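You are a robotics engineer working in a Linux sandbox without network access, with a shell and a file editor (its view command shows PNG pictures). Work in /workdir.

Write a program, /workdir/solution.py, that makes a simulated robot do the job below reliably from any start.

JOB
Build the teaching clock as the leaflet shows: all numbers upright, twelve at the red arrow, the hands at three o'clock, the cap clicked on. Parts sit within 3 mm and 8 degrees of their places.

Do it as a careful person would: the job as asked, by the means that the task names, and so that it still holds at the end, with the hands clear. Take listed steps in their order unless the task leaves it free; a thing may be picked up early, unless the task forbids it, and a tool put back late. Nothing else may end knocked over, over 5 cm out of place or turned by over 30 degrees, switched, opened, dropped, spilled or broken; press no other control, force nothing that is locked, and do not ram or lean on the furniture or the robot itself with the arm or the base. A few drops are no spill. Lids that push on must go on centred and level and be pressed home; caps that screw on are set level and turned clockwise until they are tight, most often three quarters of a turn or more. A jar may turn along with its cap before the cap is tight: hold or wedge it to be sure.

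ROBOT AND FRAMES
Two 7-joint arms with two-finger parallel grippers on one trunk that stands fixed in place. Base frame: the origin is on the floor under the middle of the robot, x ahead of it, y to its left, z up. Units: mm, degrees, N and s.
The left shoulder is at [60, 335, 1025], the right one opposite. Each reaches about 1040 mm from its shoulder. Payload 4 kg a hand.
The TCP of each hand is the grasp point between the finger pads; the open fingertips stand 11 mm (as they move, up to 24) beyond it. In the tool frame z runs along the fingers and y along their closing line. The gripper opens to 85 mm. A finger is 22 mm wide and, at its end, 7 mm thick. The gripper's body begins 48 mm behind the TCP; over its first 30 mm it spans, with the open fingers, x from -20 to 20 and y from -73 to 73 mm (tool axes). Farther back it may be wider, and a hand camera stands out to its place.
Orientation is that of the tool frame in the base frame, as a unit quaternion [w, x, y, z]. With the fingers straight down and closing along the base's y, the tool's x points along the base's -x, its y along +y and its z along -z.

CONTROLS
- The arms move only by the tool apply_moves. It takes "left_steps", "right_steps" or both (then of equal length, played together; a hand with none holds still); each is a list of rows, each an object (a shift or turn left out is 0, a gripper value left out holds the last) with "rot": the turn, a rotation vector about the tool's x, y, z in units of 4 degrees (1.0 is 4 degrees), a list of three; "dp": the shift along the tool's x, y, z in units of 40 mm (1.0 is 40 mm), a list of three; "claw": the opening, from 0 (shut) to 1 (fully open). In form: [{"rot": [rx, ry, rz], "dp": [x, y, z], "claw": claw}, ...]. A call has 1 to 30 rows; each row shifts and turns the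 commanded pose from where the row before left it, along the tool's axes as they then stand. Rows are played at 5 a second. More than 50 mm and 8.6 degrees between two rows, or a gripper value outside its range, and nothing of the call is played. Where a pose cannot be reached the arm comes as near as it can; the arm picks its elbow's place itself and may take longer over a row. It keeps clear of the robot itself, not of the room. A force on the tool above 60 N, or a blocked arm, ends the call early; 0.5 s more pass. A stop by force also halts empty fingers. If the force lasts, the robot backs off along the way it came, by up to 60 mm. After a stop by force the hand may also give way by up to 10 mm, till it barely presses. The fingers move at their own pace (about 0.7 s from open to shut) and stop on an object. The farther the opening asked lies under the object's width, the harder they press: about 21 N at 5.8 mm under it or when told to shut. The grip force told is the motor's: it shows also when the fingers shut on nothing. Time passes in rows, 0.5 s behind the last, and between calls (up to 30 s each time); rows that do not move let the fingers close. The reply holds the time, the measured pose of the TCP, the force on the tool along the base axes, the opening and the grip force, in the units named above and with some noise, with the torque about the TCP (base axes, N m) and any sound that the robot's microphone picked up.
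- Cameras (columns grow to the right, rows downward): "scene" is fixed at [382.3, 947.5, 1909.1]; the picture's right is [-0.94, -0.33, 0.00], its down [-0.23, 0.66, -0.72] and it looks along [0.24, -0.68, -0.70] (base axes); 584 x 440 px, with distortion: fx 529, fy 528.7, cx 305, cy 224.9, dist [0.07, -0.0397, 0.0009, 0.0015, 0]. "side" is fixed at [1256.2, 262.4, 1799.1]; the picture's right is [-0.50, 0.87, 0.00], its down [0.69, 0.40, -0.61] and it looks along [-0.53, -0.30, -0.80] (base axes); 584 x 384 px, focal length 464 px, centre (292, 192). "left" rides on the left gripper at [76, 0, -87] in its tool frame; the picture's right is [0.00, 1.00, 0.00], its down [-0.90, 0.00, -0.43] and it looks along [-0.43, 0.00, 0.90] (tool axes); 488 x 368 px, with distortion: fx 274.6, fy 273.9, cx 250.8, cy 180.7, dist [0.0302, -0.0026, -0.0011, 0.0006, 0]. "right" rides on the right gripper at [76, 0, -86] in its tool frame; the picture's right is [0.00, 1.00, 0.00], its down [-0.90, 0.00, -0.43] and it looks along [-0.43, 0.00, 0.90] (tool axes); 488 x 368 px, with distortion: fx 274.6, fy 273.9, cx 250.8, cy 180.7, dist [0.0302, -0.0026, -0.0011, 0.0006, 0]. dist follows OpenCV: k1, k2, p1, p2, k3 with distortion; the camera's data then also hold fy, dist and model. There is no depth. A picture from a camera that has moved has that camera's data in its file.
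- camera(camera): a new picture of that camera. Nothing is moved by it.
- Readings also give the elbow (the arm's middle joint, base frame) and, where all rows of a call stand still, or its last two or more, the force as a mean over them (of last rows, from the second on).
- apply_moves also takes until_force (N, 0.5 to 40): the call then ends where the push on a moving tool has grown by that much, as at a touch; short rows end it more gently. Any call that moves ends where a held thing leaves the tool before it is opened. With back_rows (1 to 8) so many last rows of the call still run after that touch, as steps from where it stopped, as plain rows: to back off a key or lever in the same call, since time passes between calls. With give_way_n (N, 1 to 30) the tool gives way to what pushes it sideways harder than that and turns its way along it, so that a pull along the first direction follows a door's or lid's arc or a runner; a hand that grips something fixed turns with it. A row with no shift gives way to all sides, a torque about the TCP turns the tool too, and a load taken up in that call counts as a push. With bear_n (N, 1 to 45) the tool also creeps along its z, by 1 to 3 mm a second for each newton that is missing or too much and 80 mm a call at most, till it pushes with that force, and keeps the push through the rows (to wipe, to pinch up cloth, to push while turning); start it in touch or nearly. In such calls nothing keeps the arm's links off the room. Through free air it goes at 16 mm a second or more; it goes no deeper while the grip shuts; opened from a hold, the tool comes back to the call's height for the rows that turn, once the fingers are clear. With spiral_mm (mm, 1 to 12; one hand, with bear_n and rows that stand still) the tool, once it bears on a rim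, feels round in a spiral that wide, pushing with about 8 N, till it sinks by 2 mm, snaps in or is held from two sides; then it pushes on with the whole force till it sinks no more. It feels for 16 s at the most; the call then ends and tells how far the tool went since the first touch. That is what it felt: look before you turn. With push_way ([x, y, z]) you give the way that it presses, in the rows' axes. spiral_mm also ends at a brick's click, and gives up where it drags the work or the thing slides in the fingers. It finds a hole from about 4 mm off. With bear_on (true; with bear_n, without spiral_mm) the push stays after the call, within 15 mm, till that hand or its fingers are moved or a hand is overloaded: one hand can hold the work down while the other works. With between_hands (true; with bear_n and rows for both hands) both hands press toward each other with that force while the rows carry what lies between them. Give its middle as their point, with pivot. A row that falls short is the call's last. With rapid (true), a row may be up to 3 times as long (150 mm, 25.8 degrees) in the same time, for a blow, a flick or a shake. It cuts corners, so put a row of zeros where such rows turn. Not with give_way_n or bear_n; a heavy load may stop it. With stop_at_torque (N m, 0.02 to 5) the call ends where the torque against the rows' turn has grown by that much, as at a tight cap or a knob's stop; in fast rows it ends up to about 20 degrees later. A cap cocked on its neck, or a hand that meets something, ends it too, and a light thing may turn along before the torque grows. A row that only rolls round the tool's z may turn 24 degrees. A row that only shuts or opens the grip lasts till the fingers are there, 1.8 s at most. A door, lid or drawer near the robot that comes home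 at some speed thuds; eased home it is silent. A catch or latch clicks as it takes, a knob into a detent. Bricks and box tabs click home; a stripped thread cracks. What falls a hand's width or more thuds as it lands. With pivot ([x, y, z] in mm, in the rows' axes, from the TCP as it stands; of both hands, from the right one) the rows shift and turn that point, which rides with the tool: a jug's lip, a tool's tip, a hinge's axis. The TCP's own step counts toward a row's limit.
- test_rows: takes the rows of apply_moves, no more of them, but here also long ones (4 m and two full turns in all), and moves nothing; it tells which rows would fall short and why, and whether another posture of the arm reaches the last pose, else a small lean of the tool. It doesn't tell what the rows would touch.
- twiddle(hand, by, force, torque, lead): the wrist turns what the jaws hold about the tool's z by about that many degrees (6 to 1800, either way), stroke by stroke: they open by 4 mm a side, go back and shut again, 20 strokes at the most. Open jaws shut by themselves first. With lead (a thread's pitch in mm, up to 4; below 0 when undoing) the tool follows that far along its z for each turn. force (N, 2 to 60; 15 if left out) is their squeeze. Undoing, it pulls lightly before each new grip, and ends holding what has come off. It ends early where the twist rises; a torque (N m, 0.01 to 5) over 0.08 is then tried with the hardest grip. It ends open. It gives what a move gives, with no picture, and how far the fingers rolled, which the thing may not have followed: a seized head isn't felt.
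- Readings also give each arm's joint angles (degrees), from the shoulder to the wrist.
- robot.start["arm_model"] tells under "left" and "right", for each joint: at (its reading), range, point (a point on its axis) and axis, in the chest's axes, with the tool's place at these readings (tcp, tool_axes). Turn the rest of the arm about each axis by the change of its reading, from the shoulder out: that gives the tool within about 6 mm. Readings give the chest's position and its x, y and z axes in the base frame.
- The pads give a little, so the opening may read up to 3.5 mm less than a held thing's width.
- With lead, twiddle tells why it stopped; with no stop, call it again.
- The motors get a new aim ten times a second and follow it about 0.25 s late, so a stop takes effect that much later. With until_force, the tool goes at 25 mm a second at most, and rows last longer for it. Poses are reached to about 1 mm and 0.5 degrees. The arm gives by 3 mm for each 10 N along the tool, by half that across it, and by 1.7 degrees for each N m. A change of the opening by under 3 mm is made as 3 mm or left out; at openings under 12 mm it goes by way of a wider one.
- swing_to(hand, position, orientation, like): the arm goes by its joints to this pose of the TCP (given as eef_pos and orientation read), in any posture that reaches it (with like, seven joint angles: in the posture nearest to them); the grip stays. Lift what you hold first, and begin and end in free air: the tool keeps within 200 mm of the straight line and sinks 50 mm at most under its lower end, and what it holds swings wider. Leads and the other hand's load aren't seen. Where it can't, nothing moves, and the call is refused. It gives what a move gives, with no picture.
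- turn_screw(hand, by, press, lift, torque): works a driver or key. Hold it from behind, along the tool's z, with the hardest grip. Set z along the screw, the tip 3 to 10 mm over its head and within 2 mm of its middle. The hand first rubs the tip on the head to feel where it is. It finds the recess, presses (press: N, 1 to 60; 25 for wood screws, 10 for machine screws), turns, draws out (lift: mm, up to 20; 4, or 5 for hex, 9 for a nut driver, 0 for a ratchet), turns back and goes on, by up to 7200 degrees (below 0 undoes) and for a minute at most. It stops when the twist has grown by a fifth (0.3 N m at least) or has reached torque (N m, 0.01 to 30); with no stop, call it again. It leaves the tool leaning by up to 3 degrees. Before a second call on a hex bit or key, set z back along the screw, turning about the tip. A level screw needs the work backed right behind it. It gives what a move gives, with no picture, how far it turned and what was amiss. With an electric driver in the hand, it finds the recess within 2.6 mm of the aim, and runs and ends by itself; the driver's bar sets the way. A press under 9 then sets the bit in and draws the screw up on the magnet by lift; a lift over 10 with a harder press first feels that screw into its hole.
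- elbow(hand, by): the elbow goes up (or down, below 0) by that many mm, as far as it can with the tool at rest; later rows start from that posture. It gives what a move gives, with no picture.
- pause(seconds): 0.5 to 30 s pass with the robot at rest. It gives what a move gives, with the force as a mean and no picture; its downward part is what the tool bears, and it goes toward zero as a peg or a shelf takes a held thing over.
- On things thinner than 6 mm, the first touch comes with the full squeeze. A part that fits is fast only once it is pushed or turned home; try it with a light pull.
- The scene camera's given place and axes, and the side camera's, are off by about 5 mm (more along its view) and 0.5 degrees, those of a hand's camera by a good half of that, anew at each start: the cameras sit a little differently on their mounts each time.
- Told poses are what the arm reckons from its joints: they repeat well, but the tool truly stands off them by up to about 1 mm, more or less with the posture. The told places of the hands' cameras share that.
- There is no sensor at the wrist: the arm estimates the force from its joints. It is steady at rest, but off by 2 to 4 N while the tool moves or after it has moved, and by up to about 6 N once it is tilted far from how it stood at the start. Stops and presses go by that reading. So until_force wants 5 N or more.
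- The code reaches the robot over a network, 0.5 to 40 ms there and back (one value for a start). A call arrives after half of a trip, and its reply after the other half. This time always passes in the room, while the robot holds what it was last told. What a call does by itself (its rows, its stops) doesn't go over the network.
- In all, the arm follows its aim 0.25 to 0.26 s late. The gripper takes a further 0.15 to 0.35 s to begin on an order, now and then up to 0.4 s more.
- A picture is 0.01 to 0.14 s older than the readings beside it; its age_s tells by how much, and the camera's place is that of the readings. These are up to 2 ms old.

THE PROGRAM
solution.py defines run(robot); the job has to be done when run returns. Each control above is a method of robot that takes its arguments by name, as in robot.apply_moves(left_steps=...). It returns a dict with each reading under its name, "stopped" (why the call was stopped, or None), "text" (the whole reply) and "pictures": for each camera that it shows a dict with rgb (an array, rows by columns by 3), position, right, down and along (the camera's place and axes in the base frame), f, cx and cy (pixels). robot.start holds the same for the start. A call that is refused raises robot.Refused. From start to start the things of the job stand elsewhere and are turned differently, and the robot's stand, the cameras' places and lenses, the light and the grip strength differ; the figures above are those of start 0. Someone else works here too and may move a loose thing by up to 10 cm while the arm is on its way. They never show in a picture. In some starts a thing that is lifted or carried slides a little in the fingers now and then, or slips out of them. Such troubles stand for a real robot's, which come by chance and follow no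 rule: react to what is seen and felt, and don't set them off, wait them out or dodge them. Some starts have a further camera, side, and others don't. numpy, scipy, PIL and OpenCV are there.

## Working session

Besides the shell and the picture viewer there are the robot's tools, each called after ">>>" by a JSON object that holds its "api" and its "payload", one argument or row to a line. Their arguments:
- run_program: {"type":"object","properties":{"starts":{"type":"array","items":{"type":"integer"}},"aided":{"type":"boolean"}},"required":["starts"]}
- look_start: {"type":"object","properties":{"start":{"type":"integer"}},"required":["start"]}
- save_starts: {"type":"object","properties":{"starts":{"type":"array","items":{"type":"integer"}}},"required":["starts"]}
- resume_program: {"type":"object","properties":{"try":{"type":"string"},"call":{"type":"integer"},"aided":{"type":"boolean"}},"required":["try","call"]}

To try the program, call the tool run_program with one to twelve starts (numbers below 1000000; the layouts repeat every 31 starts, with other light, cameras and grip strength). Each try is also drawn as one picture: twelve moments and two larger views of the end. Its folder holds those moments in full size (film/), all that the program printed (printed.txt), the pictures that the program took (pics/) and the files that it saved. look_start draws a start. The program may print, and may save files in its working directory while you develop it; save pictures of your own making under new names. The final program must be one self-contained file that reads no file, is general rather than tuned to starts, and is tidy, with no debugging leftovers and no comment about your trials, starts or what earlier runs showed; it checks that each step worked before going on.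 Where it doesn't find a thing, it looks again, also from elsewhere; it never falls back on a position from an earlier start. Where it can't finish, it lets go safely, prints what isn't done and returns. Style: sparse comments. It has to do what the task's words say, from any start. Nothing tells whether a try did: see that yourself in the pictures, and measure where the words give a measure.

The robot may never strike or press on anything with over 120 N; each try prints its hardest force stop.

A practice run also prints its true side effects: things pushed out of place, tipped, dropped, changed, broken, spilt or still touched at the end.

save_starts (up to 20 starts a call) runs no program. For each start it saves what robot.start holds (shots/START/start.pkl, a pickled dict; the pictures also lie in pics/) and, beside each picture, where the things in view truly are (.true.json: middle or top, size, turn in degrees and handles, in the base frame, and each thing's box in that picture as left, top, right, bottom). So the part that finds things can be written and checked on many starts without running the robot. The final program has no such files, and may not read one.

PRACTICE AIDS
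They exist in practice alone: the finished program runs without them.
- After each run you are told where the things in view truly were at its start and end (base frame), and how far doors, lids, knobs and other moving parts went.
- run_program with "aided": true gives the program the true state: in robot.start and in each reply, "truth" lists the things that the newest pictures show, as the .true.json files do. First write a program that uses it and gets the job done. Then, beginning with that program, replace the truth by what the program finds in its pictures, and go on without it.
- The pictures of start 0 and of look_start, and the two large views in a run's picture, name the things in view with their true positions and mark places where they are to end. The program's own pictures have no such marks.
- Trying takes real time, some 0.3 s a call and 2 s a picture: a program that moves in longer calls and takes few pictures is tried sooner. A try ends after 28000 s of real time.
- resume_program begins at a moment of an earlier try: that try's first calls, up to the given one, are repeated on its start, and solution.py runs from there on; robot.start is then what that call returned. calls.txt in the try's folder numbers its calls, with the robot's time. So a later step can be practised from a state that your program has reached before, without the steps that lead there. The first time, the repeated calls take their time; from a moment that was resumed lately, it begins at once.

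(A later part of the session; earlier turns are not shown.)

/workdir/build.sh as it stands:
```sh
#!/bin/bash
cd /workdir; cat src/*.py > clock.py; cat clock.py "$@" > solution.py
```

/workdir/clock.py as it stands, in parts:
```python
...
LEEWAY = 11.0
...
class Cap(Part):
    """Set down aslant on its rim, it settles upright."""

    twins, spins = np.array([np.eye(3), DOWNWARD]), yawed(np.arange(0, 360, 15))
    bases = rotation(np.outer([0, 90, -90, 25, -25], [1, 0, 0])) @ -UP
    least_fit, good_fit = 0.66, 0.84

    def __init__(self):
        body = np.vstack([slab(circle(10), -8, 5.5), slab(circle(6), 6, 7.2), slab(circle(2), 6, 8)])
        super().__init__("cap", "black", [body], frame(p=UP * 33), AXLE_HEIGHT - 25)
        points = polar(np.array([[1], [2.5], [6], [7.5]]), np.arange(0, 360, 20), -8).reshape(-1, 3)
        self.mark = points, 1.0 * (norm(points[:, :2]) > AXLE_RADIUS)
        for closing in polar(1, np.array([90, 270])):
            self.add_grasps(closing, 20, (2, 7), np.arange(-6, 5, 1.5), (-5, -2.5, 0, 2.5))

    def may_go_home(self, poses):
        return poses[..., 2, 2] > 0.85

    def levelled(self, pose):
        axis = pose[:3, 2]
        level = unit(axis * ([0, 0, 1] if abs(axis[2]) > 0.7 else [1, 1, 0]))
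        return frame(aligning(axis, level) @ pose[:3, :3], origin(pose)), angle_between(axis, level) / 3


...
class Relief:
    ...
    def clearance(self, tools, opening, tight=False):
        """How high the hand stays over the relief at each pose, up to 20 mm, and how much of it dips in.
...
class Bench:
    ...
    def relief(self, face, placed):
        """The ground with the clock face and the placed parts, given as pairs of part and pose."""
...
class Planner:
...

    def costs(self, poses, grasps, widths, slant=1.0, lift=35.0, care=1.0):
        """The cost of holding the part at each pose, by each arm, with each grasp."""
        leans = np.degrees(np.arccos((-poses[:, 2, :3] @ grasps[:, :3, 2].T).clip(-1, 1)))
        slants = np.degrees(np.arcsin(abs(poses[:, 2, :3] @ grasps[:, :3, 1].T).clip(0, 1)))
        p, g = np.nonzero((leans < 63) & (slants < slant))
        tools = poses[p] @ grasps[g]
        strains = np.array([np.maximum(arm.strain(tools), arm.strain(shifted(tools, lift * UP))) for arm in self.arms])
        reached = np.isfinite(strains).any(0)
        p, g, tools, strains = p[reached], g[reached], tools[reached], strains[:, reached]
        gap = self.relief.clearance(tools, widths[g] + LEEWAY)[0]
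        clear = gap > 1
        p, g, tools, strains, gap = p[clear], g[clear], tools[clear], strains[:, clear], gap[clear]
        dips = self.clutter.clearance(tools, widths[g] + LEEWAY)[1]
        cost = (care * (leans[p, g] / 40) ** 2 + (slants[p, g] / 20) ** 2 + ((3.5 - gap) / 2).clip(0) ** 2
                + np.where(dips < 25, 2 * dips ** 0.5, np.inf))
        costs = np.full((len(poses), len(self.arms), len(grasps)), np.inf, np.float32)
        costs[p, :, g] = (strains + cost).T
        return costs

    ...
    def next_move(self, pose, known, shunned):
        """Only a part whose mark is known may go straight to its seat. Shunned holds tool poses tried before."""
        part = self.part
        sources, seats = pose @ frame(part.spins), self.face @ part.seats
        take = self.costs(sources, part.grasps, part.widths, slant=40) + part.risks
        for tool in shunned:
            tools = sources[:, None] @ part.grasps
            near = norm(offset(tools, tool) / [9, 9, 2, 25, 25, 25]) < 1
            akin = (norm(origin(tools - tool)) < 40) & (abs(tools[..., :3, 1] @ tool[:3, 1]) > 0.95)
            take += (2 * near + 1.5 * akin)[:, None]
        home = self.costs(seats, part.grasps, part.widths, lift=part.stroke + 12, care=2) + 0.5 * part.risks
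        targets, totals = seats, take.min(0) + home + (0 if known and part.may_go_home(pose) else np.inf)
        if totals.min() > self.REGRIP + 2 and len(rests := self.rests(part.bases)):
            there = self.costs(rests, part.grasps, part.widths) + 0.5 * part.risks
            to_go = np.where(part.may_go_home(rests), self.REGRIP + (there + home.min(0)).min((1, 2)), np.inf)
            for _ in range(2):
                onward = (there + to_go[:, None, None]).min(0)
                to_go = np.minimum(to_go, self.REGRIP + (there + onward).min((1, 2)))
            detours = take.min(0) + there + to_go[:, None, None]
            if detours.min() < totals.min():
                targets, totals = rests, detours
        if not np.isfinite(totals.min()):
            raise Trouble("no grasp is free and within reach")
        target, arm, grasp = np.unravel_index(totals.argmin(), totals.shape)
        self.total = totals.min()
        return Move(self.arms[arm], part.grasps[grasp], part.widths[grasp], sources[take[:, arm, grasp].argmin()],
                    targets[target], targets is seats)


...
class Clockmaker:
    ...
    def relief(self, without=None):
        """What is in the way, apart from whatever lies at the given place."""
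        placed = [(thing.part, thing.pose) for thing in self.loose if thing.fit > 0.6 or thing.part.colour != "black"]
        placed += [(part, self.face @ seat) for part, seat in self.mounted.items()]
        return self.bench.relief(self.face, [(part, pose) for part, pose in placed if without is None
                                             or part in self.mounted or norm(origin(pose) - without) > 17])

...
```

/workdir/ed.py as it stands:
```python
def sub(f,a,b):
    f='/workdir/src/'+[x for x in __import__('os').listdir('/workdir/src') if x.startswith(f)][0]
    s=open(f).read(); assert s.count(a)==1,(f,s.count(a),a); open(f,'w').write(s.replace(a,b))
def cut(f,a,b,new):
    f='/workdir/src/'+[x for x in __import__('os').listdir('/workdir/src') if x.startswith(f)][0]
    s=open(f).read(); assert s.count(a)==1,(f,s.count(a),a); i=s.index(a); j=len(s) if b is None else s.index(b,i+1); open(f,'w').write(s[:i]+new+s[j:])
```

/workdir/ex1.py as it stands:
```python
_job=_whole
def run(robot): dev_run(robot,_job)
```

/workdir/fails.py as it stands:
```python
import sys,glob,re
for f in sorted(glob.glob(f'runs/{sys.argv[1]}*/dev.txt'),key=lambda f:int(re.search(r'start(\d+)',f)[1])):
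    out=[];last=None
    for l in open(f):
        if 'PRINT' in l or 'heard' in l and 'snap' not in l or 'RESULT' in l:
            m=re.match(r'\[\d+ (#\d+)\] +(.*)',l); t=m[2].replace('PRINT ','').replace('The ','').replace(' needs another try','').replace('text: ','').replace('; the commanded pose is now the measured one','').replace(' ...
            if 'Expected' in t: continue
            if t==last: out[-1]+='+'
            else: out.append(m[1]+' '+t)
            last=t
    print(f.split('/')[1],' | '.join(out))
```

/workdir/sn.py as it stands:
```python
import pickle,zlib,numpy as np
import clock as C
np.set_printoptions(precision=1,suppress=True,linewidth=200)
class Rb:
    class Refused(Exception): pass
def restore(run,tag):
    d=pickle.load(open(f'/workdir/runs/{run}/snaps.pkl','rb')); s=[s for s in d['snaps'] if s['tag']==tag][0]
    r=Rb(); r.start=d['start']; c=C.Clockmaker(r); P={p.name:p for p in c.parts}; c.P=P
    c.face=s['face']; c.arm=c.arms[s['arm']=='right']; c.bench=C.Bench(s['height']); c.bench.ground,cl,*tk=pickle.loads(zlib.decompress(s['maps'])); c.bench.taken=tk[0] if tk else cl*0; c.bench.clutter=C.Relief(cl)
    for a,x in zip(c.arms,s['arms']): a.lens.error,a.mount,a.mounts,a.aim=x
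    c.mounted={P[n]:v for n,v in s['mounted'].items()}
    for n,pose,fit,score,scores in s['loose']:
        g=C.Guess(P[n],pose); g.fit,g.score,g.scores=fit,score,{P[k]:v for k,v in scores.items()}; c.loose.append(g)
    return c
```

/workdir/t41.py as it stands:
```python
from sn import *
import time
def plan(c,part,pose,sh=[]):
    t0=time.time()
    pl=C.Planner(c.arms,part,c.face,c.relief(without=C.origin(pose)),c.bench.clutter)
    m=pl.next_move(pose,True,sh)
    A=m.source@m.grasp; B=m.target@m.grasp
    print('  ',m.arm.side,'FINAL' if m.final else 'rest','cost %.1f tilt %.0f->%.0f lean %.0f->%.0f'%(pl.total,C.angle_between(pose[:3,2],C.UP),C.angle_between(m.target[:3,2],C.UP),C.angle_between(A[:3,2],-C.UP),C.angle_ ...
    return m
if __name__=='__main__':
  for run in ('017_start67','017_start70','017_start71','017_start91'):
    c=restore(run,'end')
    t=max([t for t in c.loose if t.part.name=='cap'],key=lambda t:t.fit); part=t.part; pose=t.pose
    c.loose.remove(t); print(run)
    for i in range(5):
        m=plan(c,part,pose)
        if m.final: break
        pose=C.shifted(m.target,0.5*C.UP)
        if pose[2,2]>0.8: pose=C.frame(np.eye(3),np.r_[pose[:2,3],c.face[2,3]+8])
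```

```bash
cd /workdir && python3 - <<'E'
from ed import *
sub('d_','[0, 90, -90, 25, -25]','[0, 90, -90, 30, -30]')
sub('h_','lift=35.0, care=1.0):','lift=35.0, care=1.0, tight=False):')
sub('h_','gap = self.relief.clearance(tools, widths[g] + LEEWAY)[0]','gap = self.relief.clearance(tools, widths[g] + LEEWAY, tight)[0]')
sub('h_','dips = self.clutter.clearance(tools, widths[g] + LEEWAY)[1]','dips = self.clutter.clearance(tools, widths[g] + LEEWAY, tight)[1]')
sub('h_','''        take = self.costs(sources, part.grasps, part.widths, slant=40) + part.risks
''','''        roomy, tight = (self.costs(sources, part.grasps, part.widths, slant=40, tight=tight) for tight in (False, True))
        take = np.minimum(roomy, tight + 12) + part.risks
''')
E
./build.sh dev.py ex1.py; python3 t41.py
```

```text
017_start67
   right rest cost 15.2 tilt 90->90 lean 20->20 [-0.   2.3  5.4] at [-42.5 -17.6   9. ] 2.7s
   left rest cost 5.4 tilt 90->30 lean 20->40 [-0.   2.3  0.6] at [ 17.6 -42.5  10.9] 2.9s
   left FINAL cost 0.4 tilt 0->0 lean 0->0 [ 0.  0. -5.] at [ 0.  0. 33.] 0.7s
017_start70
   right rest cost 9.2 tilt 90->90 lean 11->10 [-0.   2.5  3.4] at [-17.6 -42.5   9. ] 2.9s
   left rest cost 5.4 tilt 90->30 lean 20->40 [-0.   2.3  0.6] at [ 17.6 -42.5  10.9] 2.9s
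   left FINAL cost 0.4 tilt 0->0 lean 0->0 [ 0.  0. -5.] at [ 0.  0. 33.] 0.7s
017_start71
   right rest cost 15.6 tilt 180->90 lean 50->40 [ 0.  0. -3.] at [-42.5 -17.6   9. ] 2.8s
   left rest cost 5.5 tilt 90->30 lean 20->40 [-0.   2.3  2.1] at [-17.6 -42.5  10.9] 2.7s
   left FINAL cost 0.4 tilt 0->0 lean 0->0 [ 0.  0. -5.] at [ 0.  0. 33.] 0.7s
017_start91
   right rest cost 17.7 tilt 180->90 lean 60->30 [-0.   2.2 -4.8] at [ 17.6 -42.5   9. ] 2.8s
   left rest cost 7.8 tilt 90->30 lean 10->50 [-0.   2.5  4.1] at [ 17.6 -42.5  10.9] 2.3s
   left FINAL cost 0.8 tilt 0->0 lean 10->10 [ 0.  0. -3.] at [ 0.  0. 33.] 0.6s
```

>>> {"api": "run_program", "payload": {
  "starts": [98,101,102,122,93,94,96,110,111,112,113,116]
}}

```text
start 98: the program ran to its end; ended at 993 s after 714 calls; force stops 0; side effects: none; picture: runs/018_start98/film.png
truly, at the start (base frame, mm): teaching clock face middle [619.0, 111.0, 878.0], turned -92.0 degrees; number seven block middle [782.0, 491.0, 864.0], turned 102.0 degrees; number two block middle [575.0, 532.0, 868.0], turned 33.0 degrees; number twelve block middle [610.0, 438.0, 872.0], turned -84.0 degrees; number nine block middle [492.0, 360.0, 863.0], turned -108.0 degrees; number four block middle [732.0, 291.0, 872.0], turned 103.0 degrees; number five block middle [686.0, 477.0, 872.0], turned 72.0 degrees; number one block middle [540.0, -142.0, 872.0], turned -61.0 degrees; number ten block middle [640.0, -96.0, 872.0], turned -76.0 degrees; number six block middle [593.0, -273.0, 872.0], turned 117.0 degrees; number eleven block middle [681.0, -24.0, 860.0], turned 54.0 degrees; number three block middle [607.0, -206.0, 872.0], turned -109.0 degrees; number eight block middle [513.0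, -285.0, 868.0], turned -88.0 degrees; hour hand middle [720.0, 385.0, 865.0], turned -145.0 degrees; minute hand middle [732.0, -167.0, 865.0], turned -19.0 degrees; axle cap middle [696.0, -329.0, 860.0], turned 11.0 degrees
truly, at the end (base frame, mm): teaching clock face middle [619.0, 112.0, 878.0], turned -92.0 degrees; number seven block middle [540.0, 163.0, 874.0], turned -93.0 degrees; number two block middle [663.0, 29.0, 874.0], turned -93.0 degrees; number twelve block middle [713.0, 108.0, 874.0], turned -92.0 degrees; number nine block middle [624.0, 206.0, 874.0], turned -93.0 degrees; number four block middle [568.0, 32.0, 874.0], turned -93.0 degrees; number five block middle [535.0, 68.0, 874.0], turned -92.0 degrees; number one block middle [699.0, 61.0, 874.0], turned -92.0 degrees; number ten block middle [669.0, 192.0, 874.0], turned -92.0 degrees; number six block middle [525.0, 115.0, 874.0], turned -92.0 degrees; number eleven block middle [702.0, 156.0, 874.0], turned -93.0 degrees; number three block middle [615.0, 17.0, 874.0], turned -93.0 degrees; number eight block middle [575.0, 195.0, 874.0], turned -92.0 degrees; hour hand middle [619.0, 101.0, 877.0], turned 177.0 degrees; minute hand middle [642.0, 111.0, 889.0], turned -93.0 degrees; axle cap middle [619.0, 112.0, 904.0], turned 67.0 degrees
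missing [] capped True retries 1

start 101: the program ran to its end; ended at 839 s after 608 calls; force stops 0; side effects: none; picture: runs/018_start101/film.png
truly, at the start (base frame, mm): teaching clock face middle [614.0, 92.0, 878.0], turned -91.0 degrees; number seven block middle [505.0, 386.0, 867.0], turned -126.0 degrees; number two block middle [568.0, 434.0, 872.0], turned 103.0 degrees; number twelve block middle [527.0, 297.0, 872.0], turned 165.0 degrees; number nine block middle [537.0, 510.0, 872.0], turned 126.0 degrees; number four block middle [697.0, 551.0, 864.0], turned -11.0 degrees; number five block middle [731.0, 364.0, 872.0], turned 3.0 degrees; number one block middle [597.0, -88.0, 872.0], turned -10.0 degrees; number ten block middle [551.0, -283.0, 872.0], turned 146.0 degrees; number six block middle [640.0, -286.0, 872.0], turned 117.0 degrees; number eleven block middle [721.0, -278.0, 872.0], turned -24.0 degrees; number three block middle [688.0, -223.0, 872.0], turned -42.0 degrees; number eight block middle [633.0, -225.0, 872.0], turned 115.0 degrees; hour hand middle [671.0, 323.0, 865.0], turned 123.0 degrees; minute hand middle [695.0, -95.0, 865.0], turned -69.0 degrees; axle cap middle [737.0, -339.0, 860.0], turned 13.0 degrees
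truly, at the end (base frame, mm): teaching clock face middle [614.0, 92.0, 878.0], turned -91.0 degrees; number seven block middle [533.0, 139.0, 874.0], turned -91.0 degrees; number two block middle [661.0, 10.0, 874.0], turned -91.0 degrees; number twelve block middle [708.0, 91.0, 874.0], turned -91.0 degrees; number nine block middle [615.0, 186.0, 874.0], turned -90.0 degrees; number four block middle [566.0, 11.0, 874.0], turned -90.0 degrees; number five block middle [532.0, 45.0, 874.0], turned -91.0 degrees; number one block middle [695.0, 44.0, 874.0], turned -91.0 degrees; number ten block middle [662.0, 173.0, 874.0], turned -90.0 degrees; number six block middle [520.0, 93.0, 874.0], turned -91.0 degrees; number eleven block middle [696.0, 138.0, 874.0], turned -91.0 degrees; number three block middle [613.0, -2.0, 874.0], turned -91.0 degrees; number eight block middle [568.0, 174.0, 874.0], turned -90.0 degrees; hour hand middle [614.0, 80.0, 877.0], turned 179.0 degrees; minute hand middle [637.0, 91.0, 889.0], turned -91.0 degrees; axle cap middle [614.0, 92.0, 904.0], turned 156.0 degrees
missing [] capped True retries 0

start 102: the program ran to its end; ended at 767 s after 572 calls; force stops 0; side effects: none; picture: runs/018_start102/film.png
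truly, at the start (base frame, mm): teaching clock face middle [627.0, 49.0, 878.0], turned -1.0 degrees; number seven block middle [535.0, 481.0, 867.0], turned 156.0 degrees; number two block middle [616.0, 294.0, 872.0], turned 45.0 degrees; number twelve block middle [726.0, 287.0, 872.0], turned 30.0 degrees; number nine block middle [652.0, 388.0, 872.0], turned -42.0 degrees; number four block middle [674.0, 334.0, 872.0], turned 170.0 degrees; number five block middle [534.0, 258.0, 869.0], turned 88.0 degrees; number one block middle [502.0, -211.0, 867.0], turned 17.0 degrees; number ten block middle [638.0, -232.0, 872.0], turned 47.0 degrees; number six block middle [503.0, -275.0, 868.0], turned -134.0 degrees; number eleven block middle [550.0, -135.0, 872.0], turned 144.0 degrees; number three block middle [654.0, -321.0, 872.0], turned -14.0 degrees; number eight block middle [595.0, -311.0, 872.0], turned -161.0 degrees; hour hand middle [656.0, 468.0, 865.0], turned -176.0 degrees; minute hand middle [707.0, -188.0, 865.0], turned 21.0 degrees; axle cap middle [779.0, -298.0, 858.0], turned 88.0 degrees
truly, at the end (base frame, mm): teaching clock face middle [627.0, 49.0, 878.0], turned -1.0 degrees; number seven block middle [578.0, -32.0, 874.0], turned -1.0 degrees; number two block middle [709.0, 95.0, 874.0], turned -1.0 degrees; number twelve block middle [628.0, 144.0, 874.0], turned -1.0 degrees; number nine block middle [532.0, 51.0, 874.0], turned -1.0 degrees; number four block middle [708.0, 1.0, 874.0], turned -1.0 degrees; number five block middle [672.0, -33.0, 874.0], turned -1.0 degrees; number one block middle [675.0, 130.0, 874.0], turned -1.0 degrees; number ten block middle [546.0, 97.0, 874.0], turned -1.0 degrees; number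 six block middle [625.0, -45.0, 874.0], turned 0.0 degrees; number eleven block middle [581.0, 132.0, 874.0], turned -1.0 degrees; number three block middle [720.0, 47.0, 874.0], turned -1.0 degrees; number eight block middle [544.0, 3.0, 874.0], turned -1.0 degrees; hour hand middle [638.0, 49.0, 877.0], turned -91.0 degrees; minute hand middle [627.0, 72.0, 889.0], turned -1.0 degrees; axle cap middle [627.0, 49.0, 904.0], turned -140.0 degrees
missing [] capped True retries 1

start 122: the program ran to its end; ended at 919 s after 686 calls; force stops 0; side effects: none; picture: runs/018_start122/film.png
truly, at the start (base frame, mm): teaching clock face middle [685.0, 50.0, 878.0], turned -90.0 degrees; number seven block middle [758.0, 326.0, 872.0], turned -40.0 degrees; number two block middle [735.0, 480.0, 872.0], turned 130.0 degrees; number twelve block middle [632.0, 372.0, 872.0], turned 130.0 degrees; number nine block middle [646.0, 291.0, 872.0], turned 78.0 degrees; number four block middle [693.0, 189.0, 864.0], turned 95.0 degrees; number five block middle [782.0, 262.0, 872.0], turned 47.0 degrees; number one block middle [630.0, -298.0, 872.0], turned 6.0 degrees; number ten block middle [705.0, -255.0, 872.0], turned -159.0 degrees; number six block middle [696.0, -122.0, 872.0], turned -179.0 degrees; number eleven block middle [533.0, -151.0, 860.0], turned -150.0 degrees; number three block middle [699.0, -318.0, 872.0], turned -96.0 degrees; number eight block middle [672.0, -364.0, 872.0], turned 24.0 degrees; hour hand middle [792.0, 390.0, 865.0], turned 75.0 degrees; minute hand middle [790.0, -325.0, 865.0], turned -171.0 degrees; axle cap middle [733.0, -404.0, 858.0], turned 68.0 degrees
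truly, at the end (base frame, mm): teaching clock face middle [685.0, 50.0, 878.0], turned -90.0 degrees; number seven block middle [603.0, 97.0, 874.0], turned -90.0 degrees; number two block middle [732.0, -31.0, 874.0], turned -90.0 degrees; number twelve block middle [779.0, 50.0, 874.0], turned -90.0 degrees; number nine block middle [686.0, 145.0, 874.0], turned -90.0 degrees; number four block middle [638.0, -31.0, 874.0], turned -90.0 degrees; number five block middle [603.0, 3.0, 874.0], turned -90.0 degrees; number one block middle [767.0, 3.0, 874.0], turned -90.0 degrees; number ten block middle [732.0, 131.0, 874.0], turned -90.0 degrees; number six block middle [591.0, 50.0, 874.0], turned -90.0 degrees; number eleven block middle [767.0, 97.0, 874.0], turned -90.0 degrees; number three block middle [685.0, -44.0, 874.0], turned -90.0 degrees; number eight block middle [638.0, 132.0, 874.0], turned -90.0 degrees; hour hand middle [685.0, 38.0, 877.0], turned -180.0 degrees; minute hand middle [708.0, 50.0, 889.0], turned -90.0 degrees; axle cap middle [685.0, 50.0, 904.0], turned 18.0 degrees
missing [] capped True retries 1

start 93: the program ran to its end; ended at 887 s after 641 calls; force stops 0; side effects: none; picture: runs/018_start93/film.png
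truly, at the start (base frame, mm): teaching clock face middle [666.0, 49.0, 878.0], turned -93.0 degrees; number seven block middle [586.0, 427.0, 872.0], turned -146.0 degrees; number two block middle [676.0, 343.0, 872.0], turned -48.0 degrees; number twelve block middle [719.0, 209.0, 863.0], turned 17.0 degrees; number nine block middle [793.0, 242.0, 872.0], turned -102.0 degrees; number four block middle [756.0, 290.0, 872.0], turned 69.0 degrees; number five block middle [543.0, 362.0, 860.0], turned 144.0 degrees; number one block middle [638.0, -122.0, 872.0], turned -34.0 degrees; number ten block middle [634.0, -337.0, 872.0], turned -103.0 degrees; number six block middle [695.0, -292.0, 872.0], turned 104.0 degrees; number eleven block middle [748.0, -337.0, 872.0], turned 16.0 degrees; number three block middle [559.0, -273.0, 868.0], turned -128.0 degrees; number eight block middle [693.0, -219.0, 872.0], turned 136.0 degrees; hour hand middle [777.0, 412.0, 865.0], turned -72.0 degrees; minute hand middle [741.0, -154.0, 865.0], turned -87.0 degrees; axle cap middle [796.0, -280.0, 867.0], turned 166.0 degrees
truly, at the end (base frame, mm): teaching clock face middle [666.0, 49.0, 878.0], turned -92.0 degrees; number seven block middle [586.0, 100.0, 874.0], turned -93.0 degrees; number two block middle [709.0, -35.0, 874.0], turned -93.0 degrees; number twelve block middle [760.0, 45.0, 874.0], turned -92.0 degrees; number nine block middle [670.0, 143.0, 874.0], turned -93.0 degrees; number four block middle [615.0, -30.0, 874.0], turned -92.0 degrees; number five block middle [582.0, 6.0, 874.0], turned -92.0 degrees; number one block middle [745.0, -2.0, 874.0], turned -93.0 degrees; number ten block middle [716.0, 129.0, 874.0], turned -92.0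 degrees; number six block middle [571.0, 53.0, 874.0], turned -92.0 degrees; number eleven block middle [749.0, 93.0, 874.0], turned -93.0 degrees; number three block middle [661.0, -45.0, 874.0], turned -93.0 degrees; number eight block middle [622.0, 132.0, 874.0], turned -92.0 degrees; hour hand middle [665.0, 38.0, 877.0], turned 177.0 degrees; minute hand middle [688.0, 48.0, 889.0], turned -93.0 degrees; axle cap middle [666.0, 49.0, 904.0], turned -145.0 degrees
missing [] capped True retries 2

start 94: the program ran to its end; ended at 821 s after 601 calls; force stops 0; side effects: none; picture: runs/018_start94/film.png
truly, at the start (base frame, mm): teaching clock face middle [632.0, 158.0, 878.0], turned -90.0 degrees; number seven block middle [688.0, 524.0, 872.0], turned 162.0 degrees; number two block middle [646.0, 346.0, 872.0], turned -6.0 degrees; number twelve block middle [780.0, 458.0, 863.0], turned -62.0 degrees; number nine block middle [491.0, 516.0, 863.0], turned -61.0 degrees; number four block middle [665.0, 459.0, 872.0], turned -140.0 degrees; number five block middle [521.0, 318.0, 872.0], turned 32.0 degrees; number one block middle [574.0, -28.0, 872.0], turned -83.0 degrees; number ten block middle [568.0, -119.0, 872.0], turned 143.0 degrees; number six block middle [558.0, -257.0, 872.0], turned 77.0 degrees; number eleven block middle [631.0, -36.0, 872.0], turned 66.0 degrees; number three block middle [707.0, -24.0, 872.0], turned 49.0 degrees; number eight block middle [736.0, -250.0, 872.0], turned 93.0 degrees; hour hand middle [702.0, 371.0, 865.0], turned 20.0 degrees; minute hand middle [753.0, -122.0, 865.0], turned -162.0 degrees; axle cap middle [735.0, -205.0, 867.0], turned 95.0 degrees
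truly, at the end (base frame, mm): teaching clock face middle [632.0, 158.0, 878.0], turned -90.0 degrees; number seven block middle [550.0, 204.0, 874.0], turned -90.0 degrees; number two block middle [679.0, 76.0, 874.0], turned -90.0 degrees; number twelve block middle [726.0, 158.0, 874.0], turned -90.0 degrees; number nine block middle [631.0, 252.0, 874.0], turned -90.0 degrees; number four block middle [585.0, 76.0, 874.0], turned -89.0 degrees; number five block middle [551.0, 110.0, 874.0], turned -90.0 degrees; number one block middle [714.0, 111.0, 874.0], turned -90.0 degrees; number ten block middle [678.0, 239.0, 874.0], turned -90.0 degrees; number six block middle [538.0, 157.0, 874.0], turned -89.0 degrees; number eleven block middle [713.0, 206.0, 874.0], turned -90.0 degrees; number three block middle [632.0, 63.0, 874.0], turned -90.0 degrees; number eight block middle [584.0, 239.0, 874.0], turned -89.0 degrees; hour hand middle [632.0, 146.0, 877.0], turned -180.0 degrees; minute hand middle [655.0, 158.0, 889.0], turned -90.0 degrees; axle cap middle [632.0, 158.0, 904.0], turned 112.0 degrees
missing [] capped True retries 0

start 96: the program ran to its end; ended at 790 s after 584 calls; force stops 0; side effects: none; picture: runs/018_start96/film.png
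truly, at the start (base frame, mm): teaching clock face middle [635.0, 150.0, 878.0], turned -90.0 degrees; number seven block middle [565.0, 502.0, 872.0], turned 167.0 degrees; number two block middle [525.0, 581.0, 860.0], turned 70.0 degrees; number twelve block middle [682.0, 414.0, 872.0], turned 41.0 degrees; number nine block middle [546.0, 368.0, 872.0], turned -160.0 degrees; number four block middle [761.0, 355.0, 864.0], turned 86.0 degrees; number five block middle [519.0, 313.0, 872.0], turned 165.0 degrees; number one block middle [513.0, -13.0, 872.0], turned -125.0 degrees; number ten block middle [565.0, -131.0, 872.0], turned -4.0 degrees; number six block middle [691.0, -142.0, 872.0], turned 113.0 degrees; number eleven block middle [575.0, -63.0, 872.0], turned -90.0 degrees; number three block middle [679.0, -251.0, 872.0], turned -1.0 degrees; number eight block middle [536.0, -220.0, 872.0], turned -32.0 degrees; hour hand middle [711.0, 515.0, 865.0], turned -177.0 degrees; minute hand middle [691.0, -52.0, 865.0], turned 25.0 degrees; axle cap middle [698.0, -192.0, 867.0], turned 84.0 degrees
truly, at the end (base frame, mm): teaching clock face middle [635.0, 150.0, 878.0], turned -90.0 degrees; number seven block middle [553.0, 197.0, 874.0], turned -90.0 degrees; number two block middle [681.0, 69.0, 874.0], turned -90.0 degrees; number twelve block middle [729.0, 150.0, 874.0], turned -90.0 degrees; number nine block middle [635.0, 244.0, 874.0], turned -90.0 degrees; number four block middle [588.0, 69.0, 874.0], turned -91.0 degrees; number five block middle [553.0, 103.0, 874.0], turned -90.0 degrees; number one block middle [716.0, 103.0, 874.0], turned -90.0 degrees; number ten block middle [682.0, 232.0, 874.0], turned -90.0 degrees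; number six block middle [540.0, 150.0, 874.0], turned -90.0 degrees; number eleven block middle [716.0, 196.0, 874.0], turned -90.0 degrees; number three block middle [634.0, 56.0, 874.0], turned -90.0 degrees; number eight block middle [588.0, 232.0, 874.0], turned -90.0 degrees; hour hand middle [635.0, 138.0, 877.0], turned -179.0 degrees; minute hand middle [658.0, 149.0, 889.0], turned -92.0 degrees; axle cap middle [635.0, 150.0, 904.0], turned 142.0 degrees
missing [] capped True retries 1

start 110: the program ran to its end; ended at 798 s after 593 calls; force stops 0; side effects: none; picture: runs/018_start110/film.png
truly, at the start (base frame, mm): teaching clock face middle [635.0, 0.0, 878.0], turned -90.0 degrees; number seven block middle [504.0, 266.0, 867.0], turned -91.0 degrees; number two block middle [527.0, 339.0, 872.0], turned -169.0 degrees; number twelve block middle [716.0, 214.0, 872.0], turned 53.0 degrees; number nine block middle [706.0, 310.0, 872.0], turned 77.0 degrees; number four block middle [576.0, 193.0, 872.0], turned 76.0 degrees; number five block middle [637.0, 268.0, 872.0], turned 36.0 degrees; number one block middle [615.0, -220.0, 872.0], turned -103.0 degrees; number ten block middle [506.0, -281.0, 867.0], turned -63.0 degrees; number six block middle [639.0, -336.0, 872.0], turned 76.0 degrees; number eleven block middle [696.0, -359.0, 872.0], turned -141.0 degrees; number three block middle [590.0, -276.0, 872.0], turned 64.0 degrees; number eight block middle [563.0, -323.0, 872.0], turned 100.0 degrees; hour hand middle [645.0, 417.0, 865.0], turned -16.0 degrees; minute hand middle [723.0, -287.0, 865.0], turned 66.0 degrees; axle cap middle [745.0, -339.0, 867.0], turned -81.0 degrees
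truly, at the end (base frame, mm): teaching clock face middle [635.0, 0.0, 878.0], turned -90.0 degrees; number seven block middle [553.0, 47.0, 874.0], turned -90.0 degrees; number two block middle [683.0, -82.0, 874.0], turned -90.0 degrees; number twelve block middle [729.0, 1.0, 874.0], turned -90.0 degrees; number nine block middle [634.0, 95.0, 874.0], turned -90.0 degrees; number four block middle [588.0, -81.0, 874.0], turned -90.0 degrees; number five block middle [554.0, -47.0, 874.0], turned -90.0 degrees; number one block middle [717.0, -46.0, 874.0], turned -90.0 degrees; number ten block middle [682.0, 82.0, 874.0], turned -90.0 degrees; number six block middle [542.0, 0.0, 874.0], turned -90.0 degrees; number eleven block middle [717.0, 48.0, 874.0], turned -90.0 degrees; number three block middle [636.0, -94.0, 874.0], turned -90.0 degrees; number eight block middle [588.0, 81.0, 874.0], turned -89.0 degrees; hour hand middle [635.0, -11.0, 877.0], turned -179.0 degrees; minute hand middle [658.0, 1.0, 889.0], turned -89.0 degrees; axle cap middle [635.0, 0.0, 904.0], turned -35.0 degrees
missing [] capped True retries 2

start 111: the program ran to its end; ended at 706 s after 530 calls; force stops 0; side effects: none; picture: runs/018_start111/film.png
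truly, at the start (base frame, mm): teaching clock face middle [635.0, 200.0, 878.0], turned -90.0 degrees; number seven block middle [605.0, 448.0, 872.0], turned 109.0 degrees; number two block middle [520.0, 368.0, 872.0], turned 145.0 degrees; number twelve block middle [517.0, 500.0, 872.0], turned 71.0 degrees; number nine block middle [629.0, 632.0, 863.0], turned 175.0 degrees; number four block middle [688.0, 363.0, 872.0], turned -42.0 degrees; number five block middle [727.0, 516.0, 872.0], turned -18.0 degrees; number one block middle [503.0, 26.0, 864.0], turned 55.0 degrees; number ten block middle [581.0, -185.0, 872.0], turned -164.0 degrees; number six block middle [706.0, 40.0, 872.0], turned 31.0 degrees; number eleven block middle [703.0, -216.0, 872.0], turned -111.0 degrees; number three block middle [499.0, -206.0, 863.0], turned -5.0 degrees; number eight block middle [541.0, -19.0, 872.0], turned -119.0 degrees; hour hand middle [725.0, 622.0, 861.0], turned -65.0 degrees; minute hand middle [739.0, -54.0, 865.0], turned 57.0 degrees; axle cap middle [730.0, -128.0, 867.0], turned 9.0 degrees
truly, at the end (base frame, mm): teaching clock face middle [635.0, 200.0, 878.0], turned -90.0 degrees; number seven block middle [553.0, 248.0, 874.0], turned -90.0 degrees; number two block middle [683.0, 119.0, 874.0], turned -90.0 degrees; number twelve block middle [729.0, 201.0, 874.0], turned -90.0 degrees; number nine block middle [635.0, 294.0, 874.0], turned -90.0 degrees; number four block middle [588.0, 119.0, 874.0], turned -90.0 degrees; number five block middle [553.0, 153.0, 874.0], turned -90.0 degrees; number one block middle [716.0, 153.0, 874.0], turned -90.0 degrees; number ten block middle [682.0, 282.0, 874.0], turned -89.0 degrees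; number six block middle [541.0, 200.0, 874.0], turned -90.0 degrees; number eleven block middle [716.0, 247.0, 874.0], turned -90.0 degrees; number three block middle [635.0, 106.0, 874.0], turned -90.0 degrees; number eight block middle [587.0, 282.0, 874.0], turned -90.0 degrees; hour hand middle [635.0, 189.0, 877.0], turned -180.0 degrees; minute hand middle [658.0, 200.0, 889.0], turned -90.0 degrees; axle cap middle [635.0, 200.0, 904.0], turned 23.0 degrees
missing [] capped True retries 0

start 112: the program ran to its end; ended at 728 s after 545 calls; force stops 0; side effects: none; picture: runs/018_start112/film.png
truly, at the start (base frame, mm): teaching clock face middle [635.0, 100.0, 878.0], turned -90.0 degrees; number seven block middle [654.0, 326.0, 872.0], turned -158.0 degrees; number two block middle [582.0, 294.0, 872.0], turned 85.0 degrees; number twelve block middle [753.0, 322.0, 872.0], turned 111.0 degrees; number nine block middle [705.0, 262.0, 872.0], turned 142.0 degrees; number four block middle [748.0, 380.0, 872.0], turned -85.0 degrees; number five block middle [506.0, 333.0, 863.0], turned 35.0 degrees; number one block middle [600.0, -255.0, 872.0], turned -110.0 degrees; number ten block middle [612.0, -313.0, 872.0], turned 124.0 degrees; number six block middle [488.0, -122.0, 863.0], turned -101.0 degrees; number eleven block middle [535.0, -209.0, 872.0], turned -6.0 degrees; number three block middle [663.0, -152.0, 872.0], turned 88.0 degrees; number eight block middle [744.0, -251.0, 872.0], turned 142.0 degrees; hour hand middle [675.0, 489.0, 865.0], turned 10.0 degrees; minute hand middle [740.0, -87.0, 865.0], turned -135.0 degrees; axle cap middle [692.0, -235.0, 867.0], turned 9.0 degrees
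truly, at the end (base frame, mm): teaching clock face middle [635.0, 100.0, 878.0], turned -90.0 degrees; number seven block middle [553.0, 147.0, 874.0], turned -90.0 degrees; number two block middle [683.0, 19.0, 874.0], turned -90.0 degrees; number twelve block middle [729.0, 100.0, 874.0], turned -90.0 degrees; number nine block middle [635.0, 194.0, 874.0], turned -90.0 degrees; number four block middle [588.0, 19.0, 874.0], turned -90.0 degrees; number five block middle [553.0, 53.0, 874.0], turned -90.0 degrees; number one block middle [717.0, 53.0, 874.0], turned -90.0 degrees; number ten block middle [682.0, 181.0, 874.0], turned -90.0 degrees; number six block middle [541.0, 100.0, 874.0], turned -90.0 degrees; number eleven block middle [716.0, 147.0, 874.0], turned -90.0 degrees; number three block middle [635.0, 6.0, 874.0], turned -90.0 degrees; number eight block middle [588.0, 181.0, 874.0], turned -90.0 degrees; hour hand middle [636.0, 89.0, 877.0], turned -179.0 degrees; minute hand middle [658.0, 100.0, 889.0], turned -90.0 degrees; axle cap middle [635.0, 100.0, 904.0], turned 22.0 degrees
missing [] capped True retries 0

start 113: the program ran to its end; ended at 828 s after 618 calls; force stops 0; side effects: none; picture: runs/018_start113/film.png
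truly, at the start (base frame, mm): teaching clock face middle [621.0, 3.0, 878.0], turned -86.0 degrees; number seven block middle [619.0, 417.0, 872.0], turned 124.0 degrees; number two block middle [497.0, 299.0, 860.0], turned -20.0 degrees; number twelve block middle [542.0, 236.0, 872.0], turned 17.0 degrees; number nine block middle [721.0, 253.0, 872.0], turned 80.0 degrees; number four block middle [509.0, 182.0, 863.0], turned -101.0 degrees; number five block middle [563.0, 457.0, 860.0], turned 152.0 degrees; number one block middle [484.0, -204.0, 864.0], turned 89.0 degrees; number ten block middle [638.0, -175.0, 872.0], turned -163.0 degrees; number six block middle [528.0, -310.0, 872.0], turned -38.0 degrees; number eleven block middle [727.0, -403.0, 872.0], turned -16.0 degrees; number three block middle [610.0, -265.0, 872.0], turned 5.0 degrees; number eight block middle [659.0, -401.0, 872.0], turned -33.0 degrees; hour hand middle [711.0, 401.0, 865.0], turned -44.0 degrees; minute hand middle [732.0, -234.0, 865.0], turned 137.0 degrees; axle cap middle [687.0, -337.0, 867.0], turned -35.0 degrees
truly, at the end (base frame, mm): teaching clock face middle [582.0, -16.0, 878.0], turned -83.0 degrees; number seven block middle [496.0, 21.0, 874.0], turned -83.0 degrees; number two block middle [639.0, -91.0, 874.0], turned -83.0 degrees; number twelve block middle [676.0, -4.0, 874.0], turned -83.0 degrees; number nine block middle [570.0, 78.0, 874.0], turned -83.0 degrees; number four block middle [546.0, -103.0, 874.0], turned -82.0 degrees; number five block middle [507.0, -73.0, 874.0], turned -83.0 degrees; number one block middle [669.0, -51.0, 874.0], turned -83.0 degrees; number ten block middle [618.0, 72.0, 874.0], turned -82.0 degrees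; number six block middle [489.0, -28.0, 874.0], turned -83.0 degrees; number eleven block middle [657.0, 42.0, 874.0], turned -83.0 degrees; number three block middle [594.0, -109.0, 874.0], turned -83.0 degrees; number eight block middle [525.0, 59.0, 874.0], turned -82.0 degrees; hour hand middle [584.0, -27.0, 877.0], turned -172.0 degrees; minute hand middle [605.0, -13.0, 889.0], turned -83.0 degrees; axle cap middle [582.0, -16.0, 904.0], turned 1.0 degrees
missing [] capped True retries 3

start 116: the program ran to its end; ended at 863 s after 639 calls; force stops 0; side effects: none; picture: runs/018_start116/film.png
truly, at the start (base frame, mm): teaching clock face middle [620.0, 13.0, 878.0], turned -91.0 degrees; number seven block middle [561.0, 459.0, 864.0], turned 171.0 degrees; number two block middle [717.0, 361.0, 872.0], turned 33.0 degrees; number twelve block middle [737.0, 212.0, 872.0], turned 136.0 degrees; number nine block middle [604.0, 242.0, 872.0], turned -162.0 degrees; number four block middle [721.0, 306.0, 872.0], turned 7.0 degrees; number five block middle [485.0, 164.0, 860.0], turned -82.0 degrees; number one block middle [608.0, -189.0, 872.0], turned 42.0 degrees; number ten block middle [498.0, -242.0, 864.0], turned -85.0 degrees; number six block middle [489.0, -410.0, 863.0], turned 146.0 degrees; number eleven block middle [623.0, -407.0, 872.0], turned 22.0 degrees; number three block middle [680.0, -396.0, 872.0], turned -69.0 degrees; number eight block middle [633.0, -359.0, 872.0], turned -85.0 degrees; hour hand middle [628.0, 350.0, 865.0], turned 78.0 degrees; minute hand middle [734.0, -160.0, 865.0], turned 78.0 degrees; axle cap middle [743.0, -399.0, 867.0], turned -139.0 degrees
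truly, at the end (base frame, mm): teaching clock face middle [645.0, 31.0, 878.0], turned -92.0 degrees; number seven block middle [565.0, 80.0, 874.0], turned -92.0 degrees; number two block middle [690.0, -52.0, 874.0], turned -92.0 degrees; number twelve block middle [740.0, 28.0, 874.0], turned -92.0 degrees; number nine block middle [647.0, 125.0, 874.0], turned -92.0 degrees; number four block middle [596.0, -50.0, 874.0], turned -92.0 degrees; number five block middle [562.0, -13.0, 874.0], turned -92.0 degrees; number one block middle [725.0, -19.0, 874.0], turned -92.0 degrees; number ten block middle [694.0, 111.0, 874.0], turned -92.0 degrees; number six block middle [551.0, 33.0, 874.0], turned -92.0 degrees; number eleven block middle [728.0, 75.0, 874.0], turned -92.0 degrees; number three block middle [642.0, -63.0, 874.0], turned -92.0 degrees; number eight block middle [600.0, 114.0, 874.0], turned -92.0 degrees; hour hand middle [645.0, 19.0, 877.0], turned 179.0 degrees; minute hand middle [668.0, 30.0, 889.0], turned -91.0 degrees; axle cap middle [645.0, 31.0, 904.0], turned -74.0 degrees
missing [] capped True retries 1
```

```bash
cd /workdir && cp clock.py good_018_clock.py && cp -r src src_018; ls runs/018_start98 | head -20; python3 fails.py 018 | cut -c1-420
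```

```text
calls.txt
dev.txt
film
film.png
log.pkl
pics
printed.txt
snaps.pkl
solution.py
018_start93 #117 b3: stopped in row 3 (left hand): the held thing left the tool. | #184 b3: stopped in row 6 (right hand): the held thing left the tool. | #641 RESULT missing [] capped True retries 2
018_start94 #601 RESULT missing [] capped True retries 0
018_start96 #362 b9: stopped in row 9 (left hand): the held thing left the tool. | #584 RESULT missing [] capped True retries 1
018_start98 #144 b4: stopped in row 3 (left hand): the held thing left the tool. | #714 RESULT missing [] capped True retries 1
018_start101 #608 RESULT missing [] capped True retries 0
018_start102 #240 b7: stopped in row 8 (left hand): the held thing left the tool. | #572 RESULT missing [] capped True retries 1
018_start110 #172 b4: stopped in row 7 (left hand): the held thing left the tool. | #401 b12: stopped in row 5 (left hand): the held thing left the tool. | #593 RESULT missing [] capped True retries 2
018_start111 #530 RESULT missing [] capped True retries 0
018_start112 #545 RESULT missing [] capped True retries 0
018_start113 #30 right camera is not measured yet: the arm does not get to its place. | #340 b8: stopped in row 3 (right hand): the held thing left the tool. | #519 hour hand: stopped in row 3 (left hand): the held thing left the tool. | #618 RESULT missing [] capped True retries 3
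018_start116 #13 left camera is not measured yet: the pictures of the dial do not agree. | #639 RESULT missing [] capped True retries 1
018_start122 #215 b4: stopped in row 1 (right hand): the held thing left the tool. | #686 RESULT missing [] capped True retries 1
```

View /workdir/runs/018_start122/film.png

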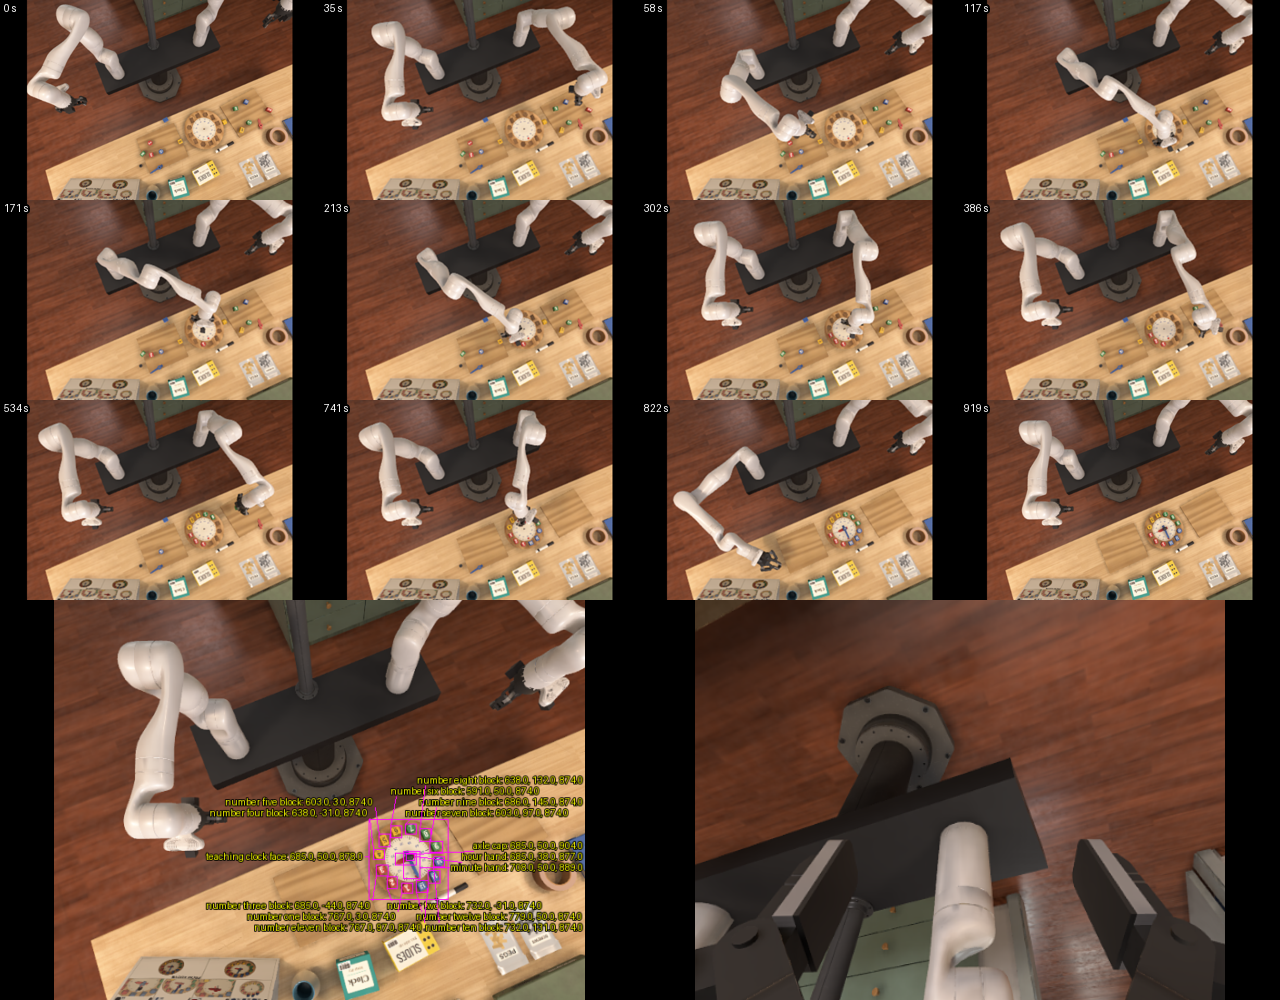

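```bash
cd /workdir && head -14 runs/018_start113/dev.txt | cut -c1-220; sed -n 18,40p runs/018_start113/calls.txt | cut -c1-200; cat slips.py; python3 slips.py 018 | cut -c1-220
```

```text
[25 #13] calib left [621.7   2.3 870.7   0.    0.  -86.1] [-2.9 -2.3  4.3  0.2 -0.2 -0.1]
[47 #30] PRINT The right camera is not measured yet: the arm does not get to its place.
[67 #44] calib right [583.4 -15.2 870.6   0.    0.  -82.5] [ 3.1 -1.2 -0.3  0.1  0.2  0. ]
[77 #54] stock block 2 0.82 [496. 299. 861.] | hour hand 0.81 [704. 394. 862.] | block 1 0.94 [ 484. -204.  862.] | block 3 1.00 [ 610. -265.  871.] | block 4 1.04 [509. 182. 863.] | block 5 0.77 [563. 460. 857.] | block
[77 #54] ===== block 1 (resume call 54)
[122 #62] inspect block 1 0.93 1.17 True 0 [ 483.5 -203.8  863. ] tilt 90 ('red', array([ 483.8, -203.7,  862.3]))
[122 #62] PLAN block 1 left w32 tilt 90 lean 40->50 cost 8.5 tip [1.5 2.7 1.4] rest
[148 #66] hover 0.89 [ 1.3 -0.5 -0.  -0.  -0.  -0. ]
[164 #77] held 0.86 [-0.3 -0.  -0.3 -0.  -0.   0.1] open 32.50
[164 #77] face True [-0.1 -0.4 -0.1]
[165 #79] held 0.71 [ 0.1 -0.1  0.1 -0.1  0.   0.1] open 32.50
[165 #79] near face None
[166 #81] held 0.77 [-0.   0.   0.1 -0.2 -0.2  0.2] open 32.50
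[166 #81] face True [-0.2  0.1  0. ]
18 30.4 s apply_moves
19 30.4 s camera
20 31.9 s apply_moves
21 31.9 s camera
22 34.9 s apply_moves
23 34.9 s camera
24 37.2 s apply_moves
25 40.7 s apply_moves
26 40.7 s camera
27 44.1 s apply_moves
28 45.1 s pause
29 45.8 s apply_moves
30 46.8 s pause
31 49.9 s apply_moves
32 50.9 s pause
33 51.6 s apply_moves
34 51.7 s camera
35 54.0 s apply_moves
36 54.0 s camera
37 57.4 s apply_moves
38 58.1 s apply_moves
39 61.3 s apply_moves
40 62.4 s apply_moves
from rl import *
import re,glob,sys
for f in sorted(glob.glob(f'runs/{sys.argv[1]}*/dev.txt')):
    run=f.split('/')[1]; L=open(f).read().split('\n')
    if not any('left the tool' in l for l in L): continue
    R=Run(run)
    for j,l in enumerate(L):
        if 'stop:' in l and 'left the tool' in l:
            i=int(re.search(r'#(\d+)',l)[1])-1; n,k,r=R.log[i][:3]; side='left' if 'left_steps' in k else 'right'
            name=[re.search(r'PLAN (.*?) (left|right)',x)[1] for x in L[:j] if 'PLAN' in x][-1]
            nxt=[x for x in L[j:] if 'inspect '+name+' ' in x][:1]
            T=R.pose(i,side); tip=C.origin(T)+24*T[:3,2]; f0=C.origin(R.face)
            if nxt:
                m=re.search(r'\[\s*([-\d.]+)\s+([-\d.]+)\s+([-\d.]+)\s*\] tilt (\d+)',nxt[0]); p=np.array(m.groups()[:3],float)
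                print(run[4:],i,name,'tip-face',(tip-f0).round(),'end',(p-f0).round(),'moved %.0f'%C.norm((p-tip)[:2]),'tilt',m[4])
            else: print(run[4:],i,name,'tip-face',(tip-f0).round(),'LOST')
start102 238 block 7 tip-face [-48. -81.  24.] end [-39. -52.  14.] moved 30 tilt 0
start110 170 block 4 tip-face [-28. 144.  57.] end [-36. 146.  -8.] moved 8 tilt 0
start110 399 block 12 tip-face [ 62. 179.  61.] end [-44. 151.  -9.] moved 110 tilt 90
start113 338 block 8 tip-face [-23.  18.  53.] end [-43.  11.  13.] moved 21 tilt 180
start113 517 hour hand tip-face [120. 408.  35.] end [121. 409.  -5.] moved 1 tilt 0
start122 213 block 4 tip-face [-21.  46.  61.] end [-6. 37. 14.] moved 17 tilt 0
start93 115 block 3 tip-face [-24. -31.  43.] end [-30.  29.  14.] moved 60 tilt 90
start93 182 block 3 tip-face [-26. -25.  61.] end [-30. -22.  15.] moved 5 tilt 0
start96 360 block 9 tip-face [-22.   1.  69.] end [-34.  -3.  14.] moved 12 tilt 0
start96 362 block 9 tip-face [-22.   1.  69.] end [-34.  -3.  14.] moved 12 tilt 0
start98 142 block 4 tip-face [113. 179.  49.] end [113. 180.   2.] moved 1 tilt 0
```

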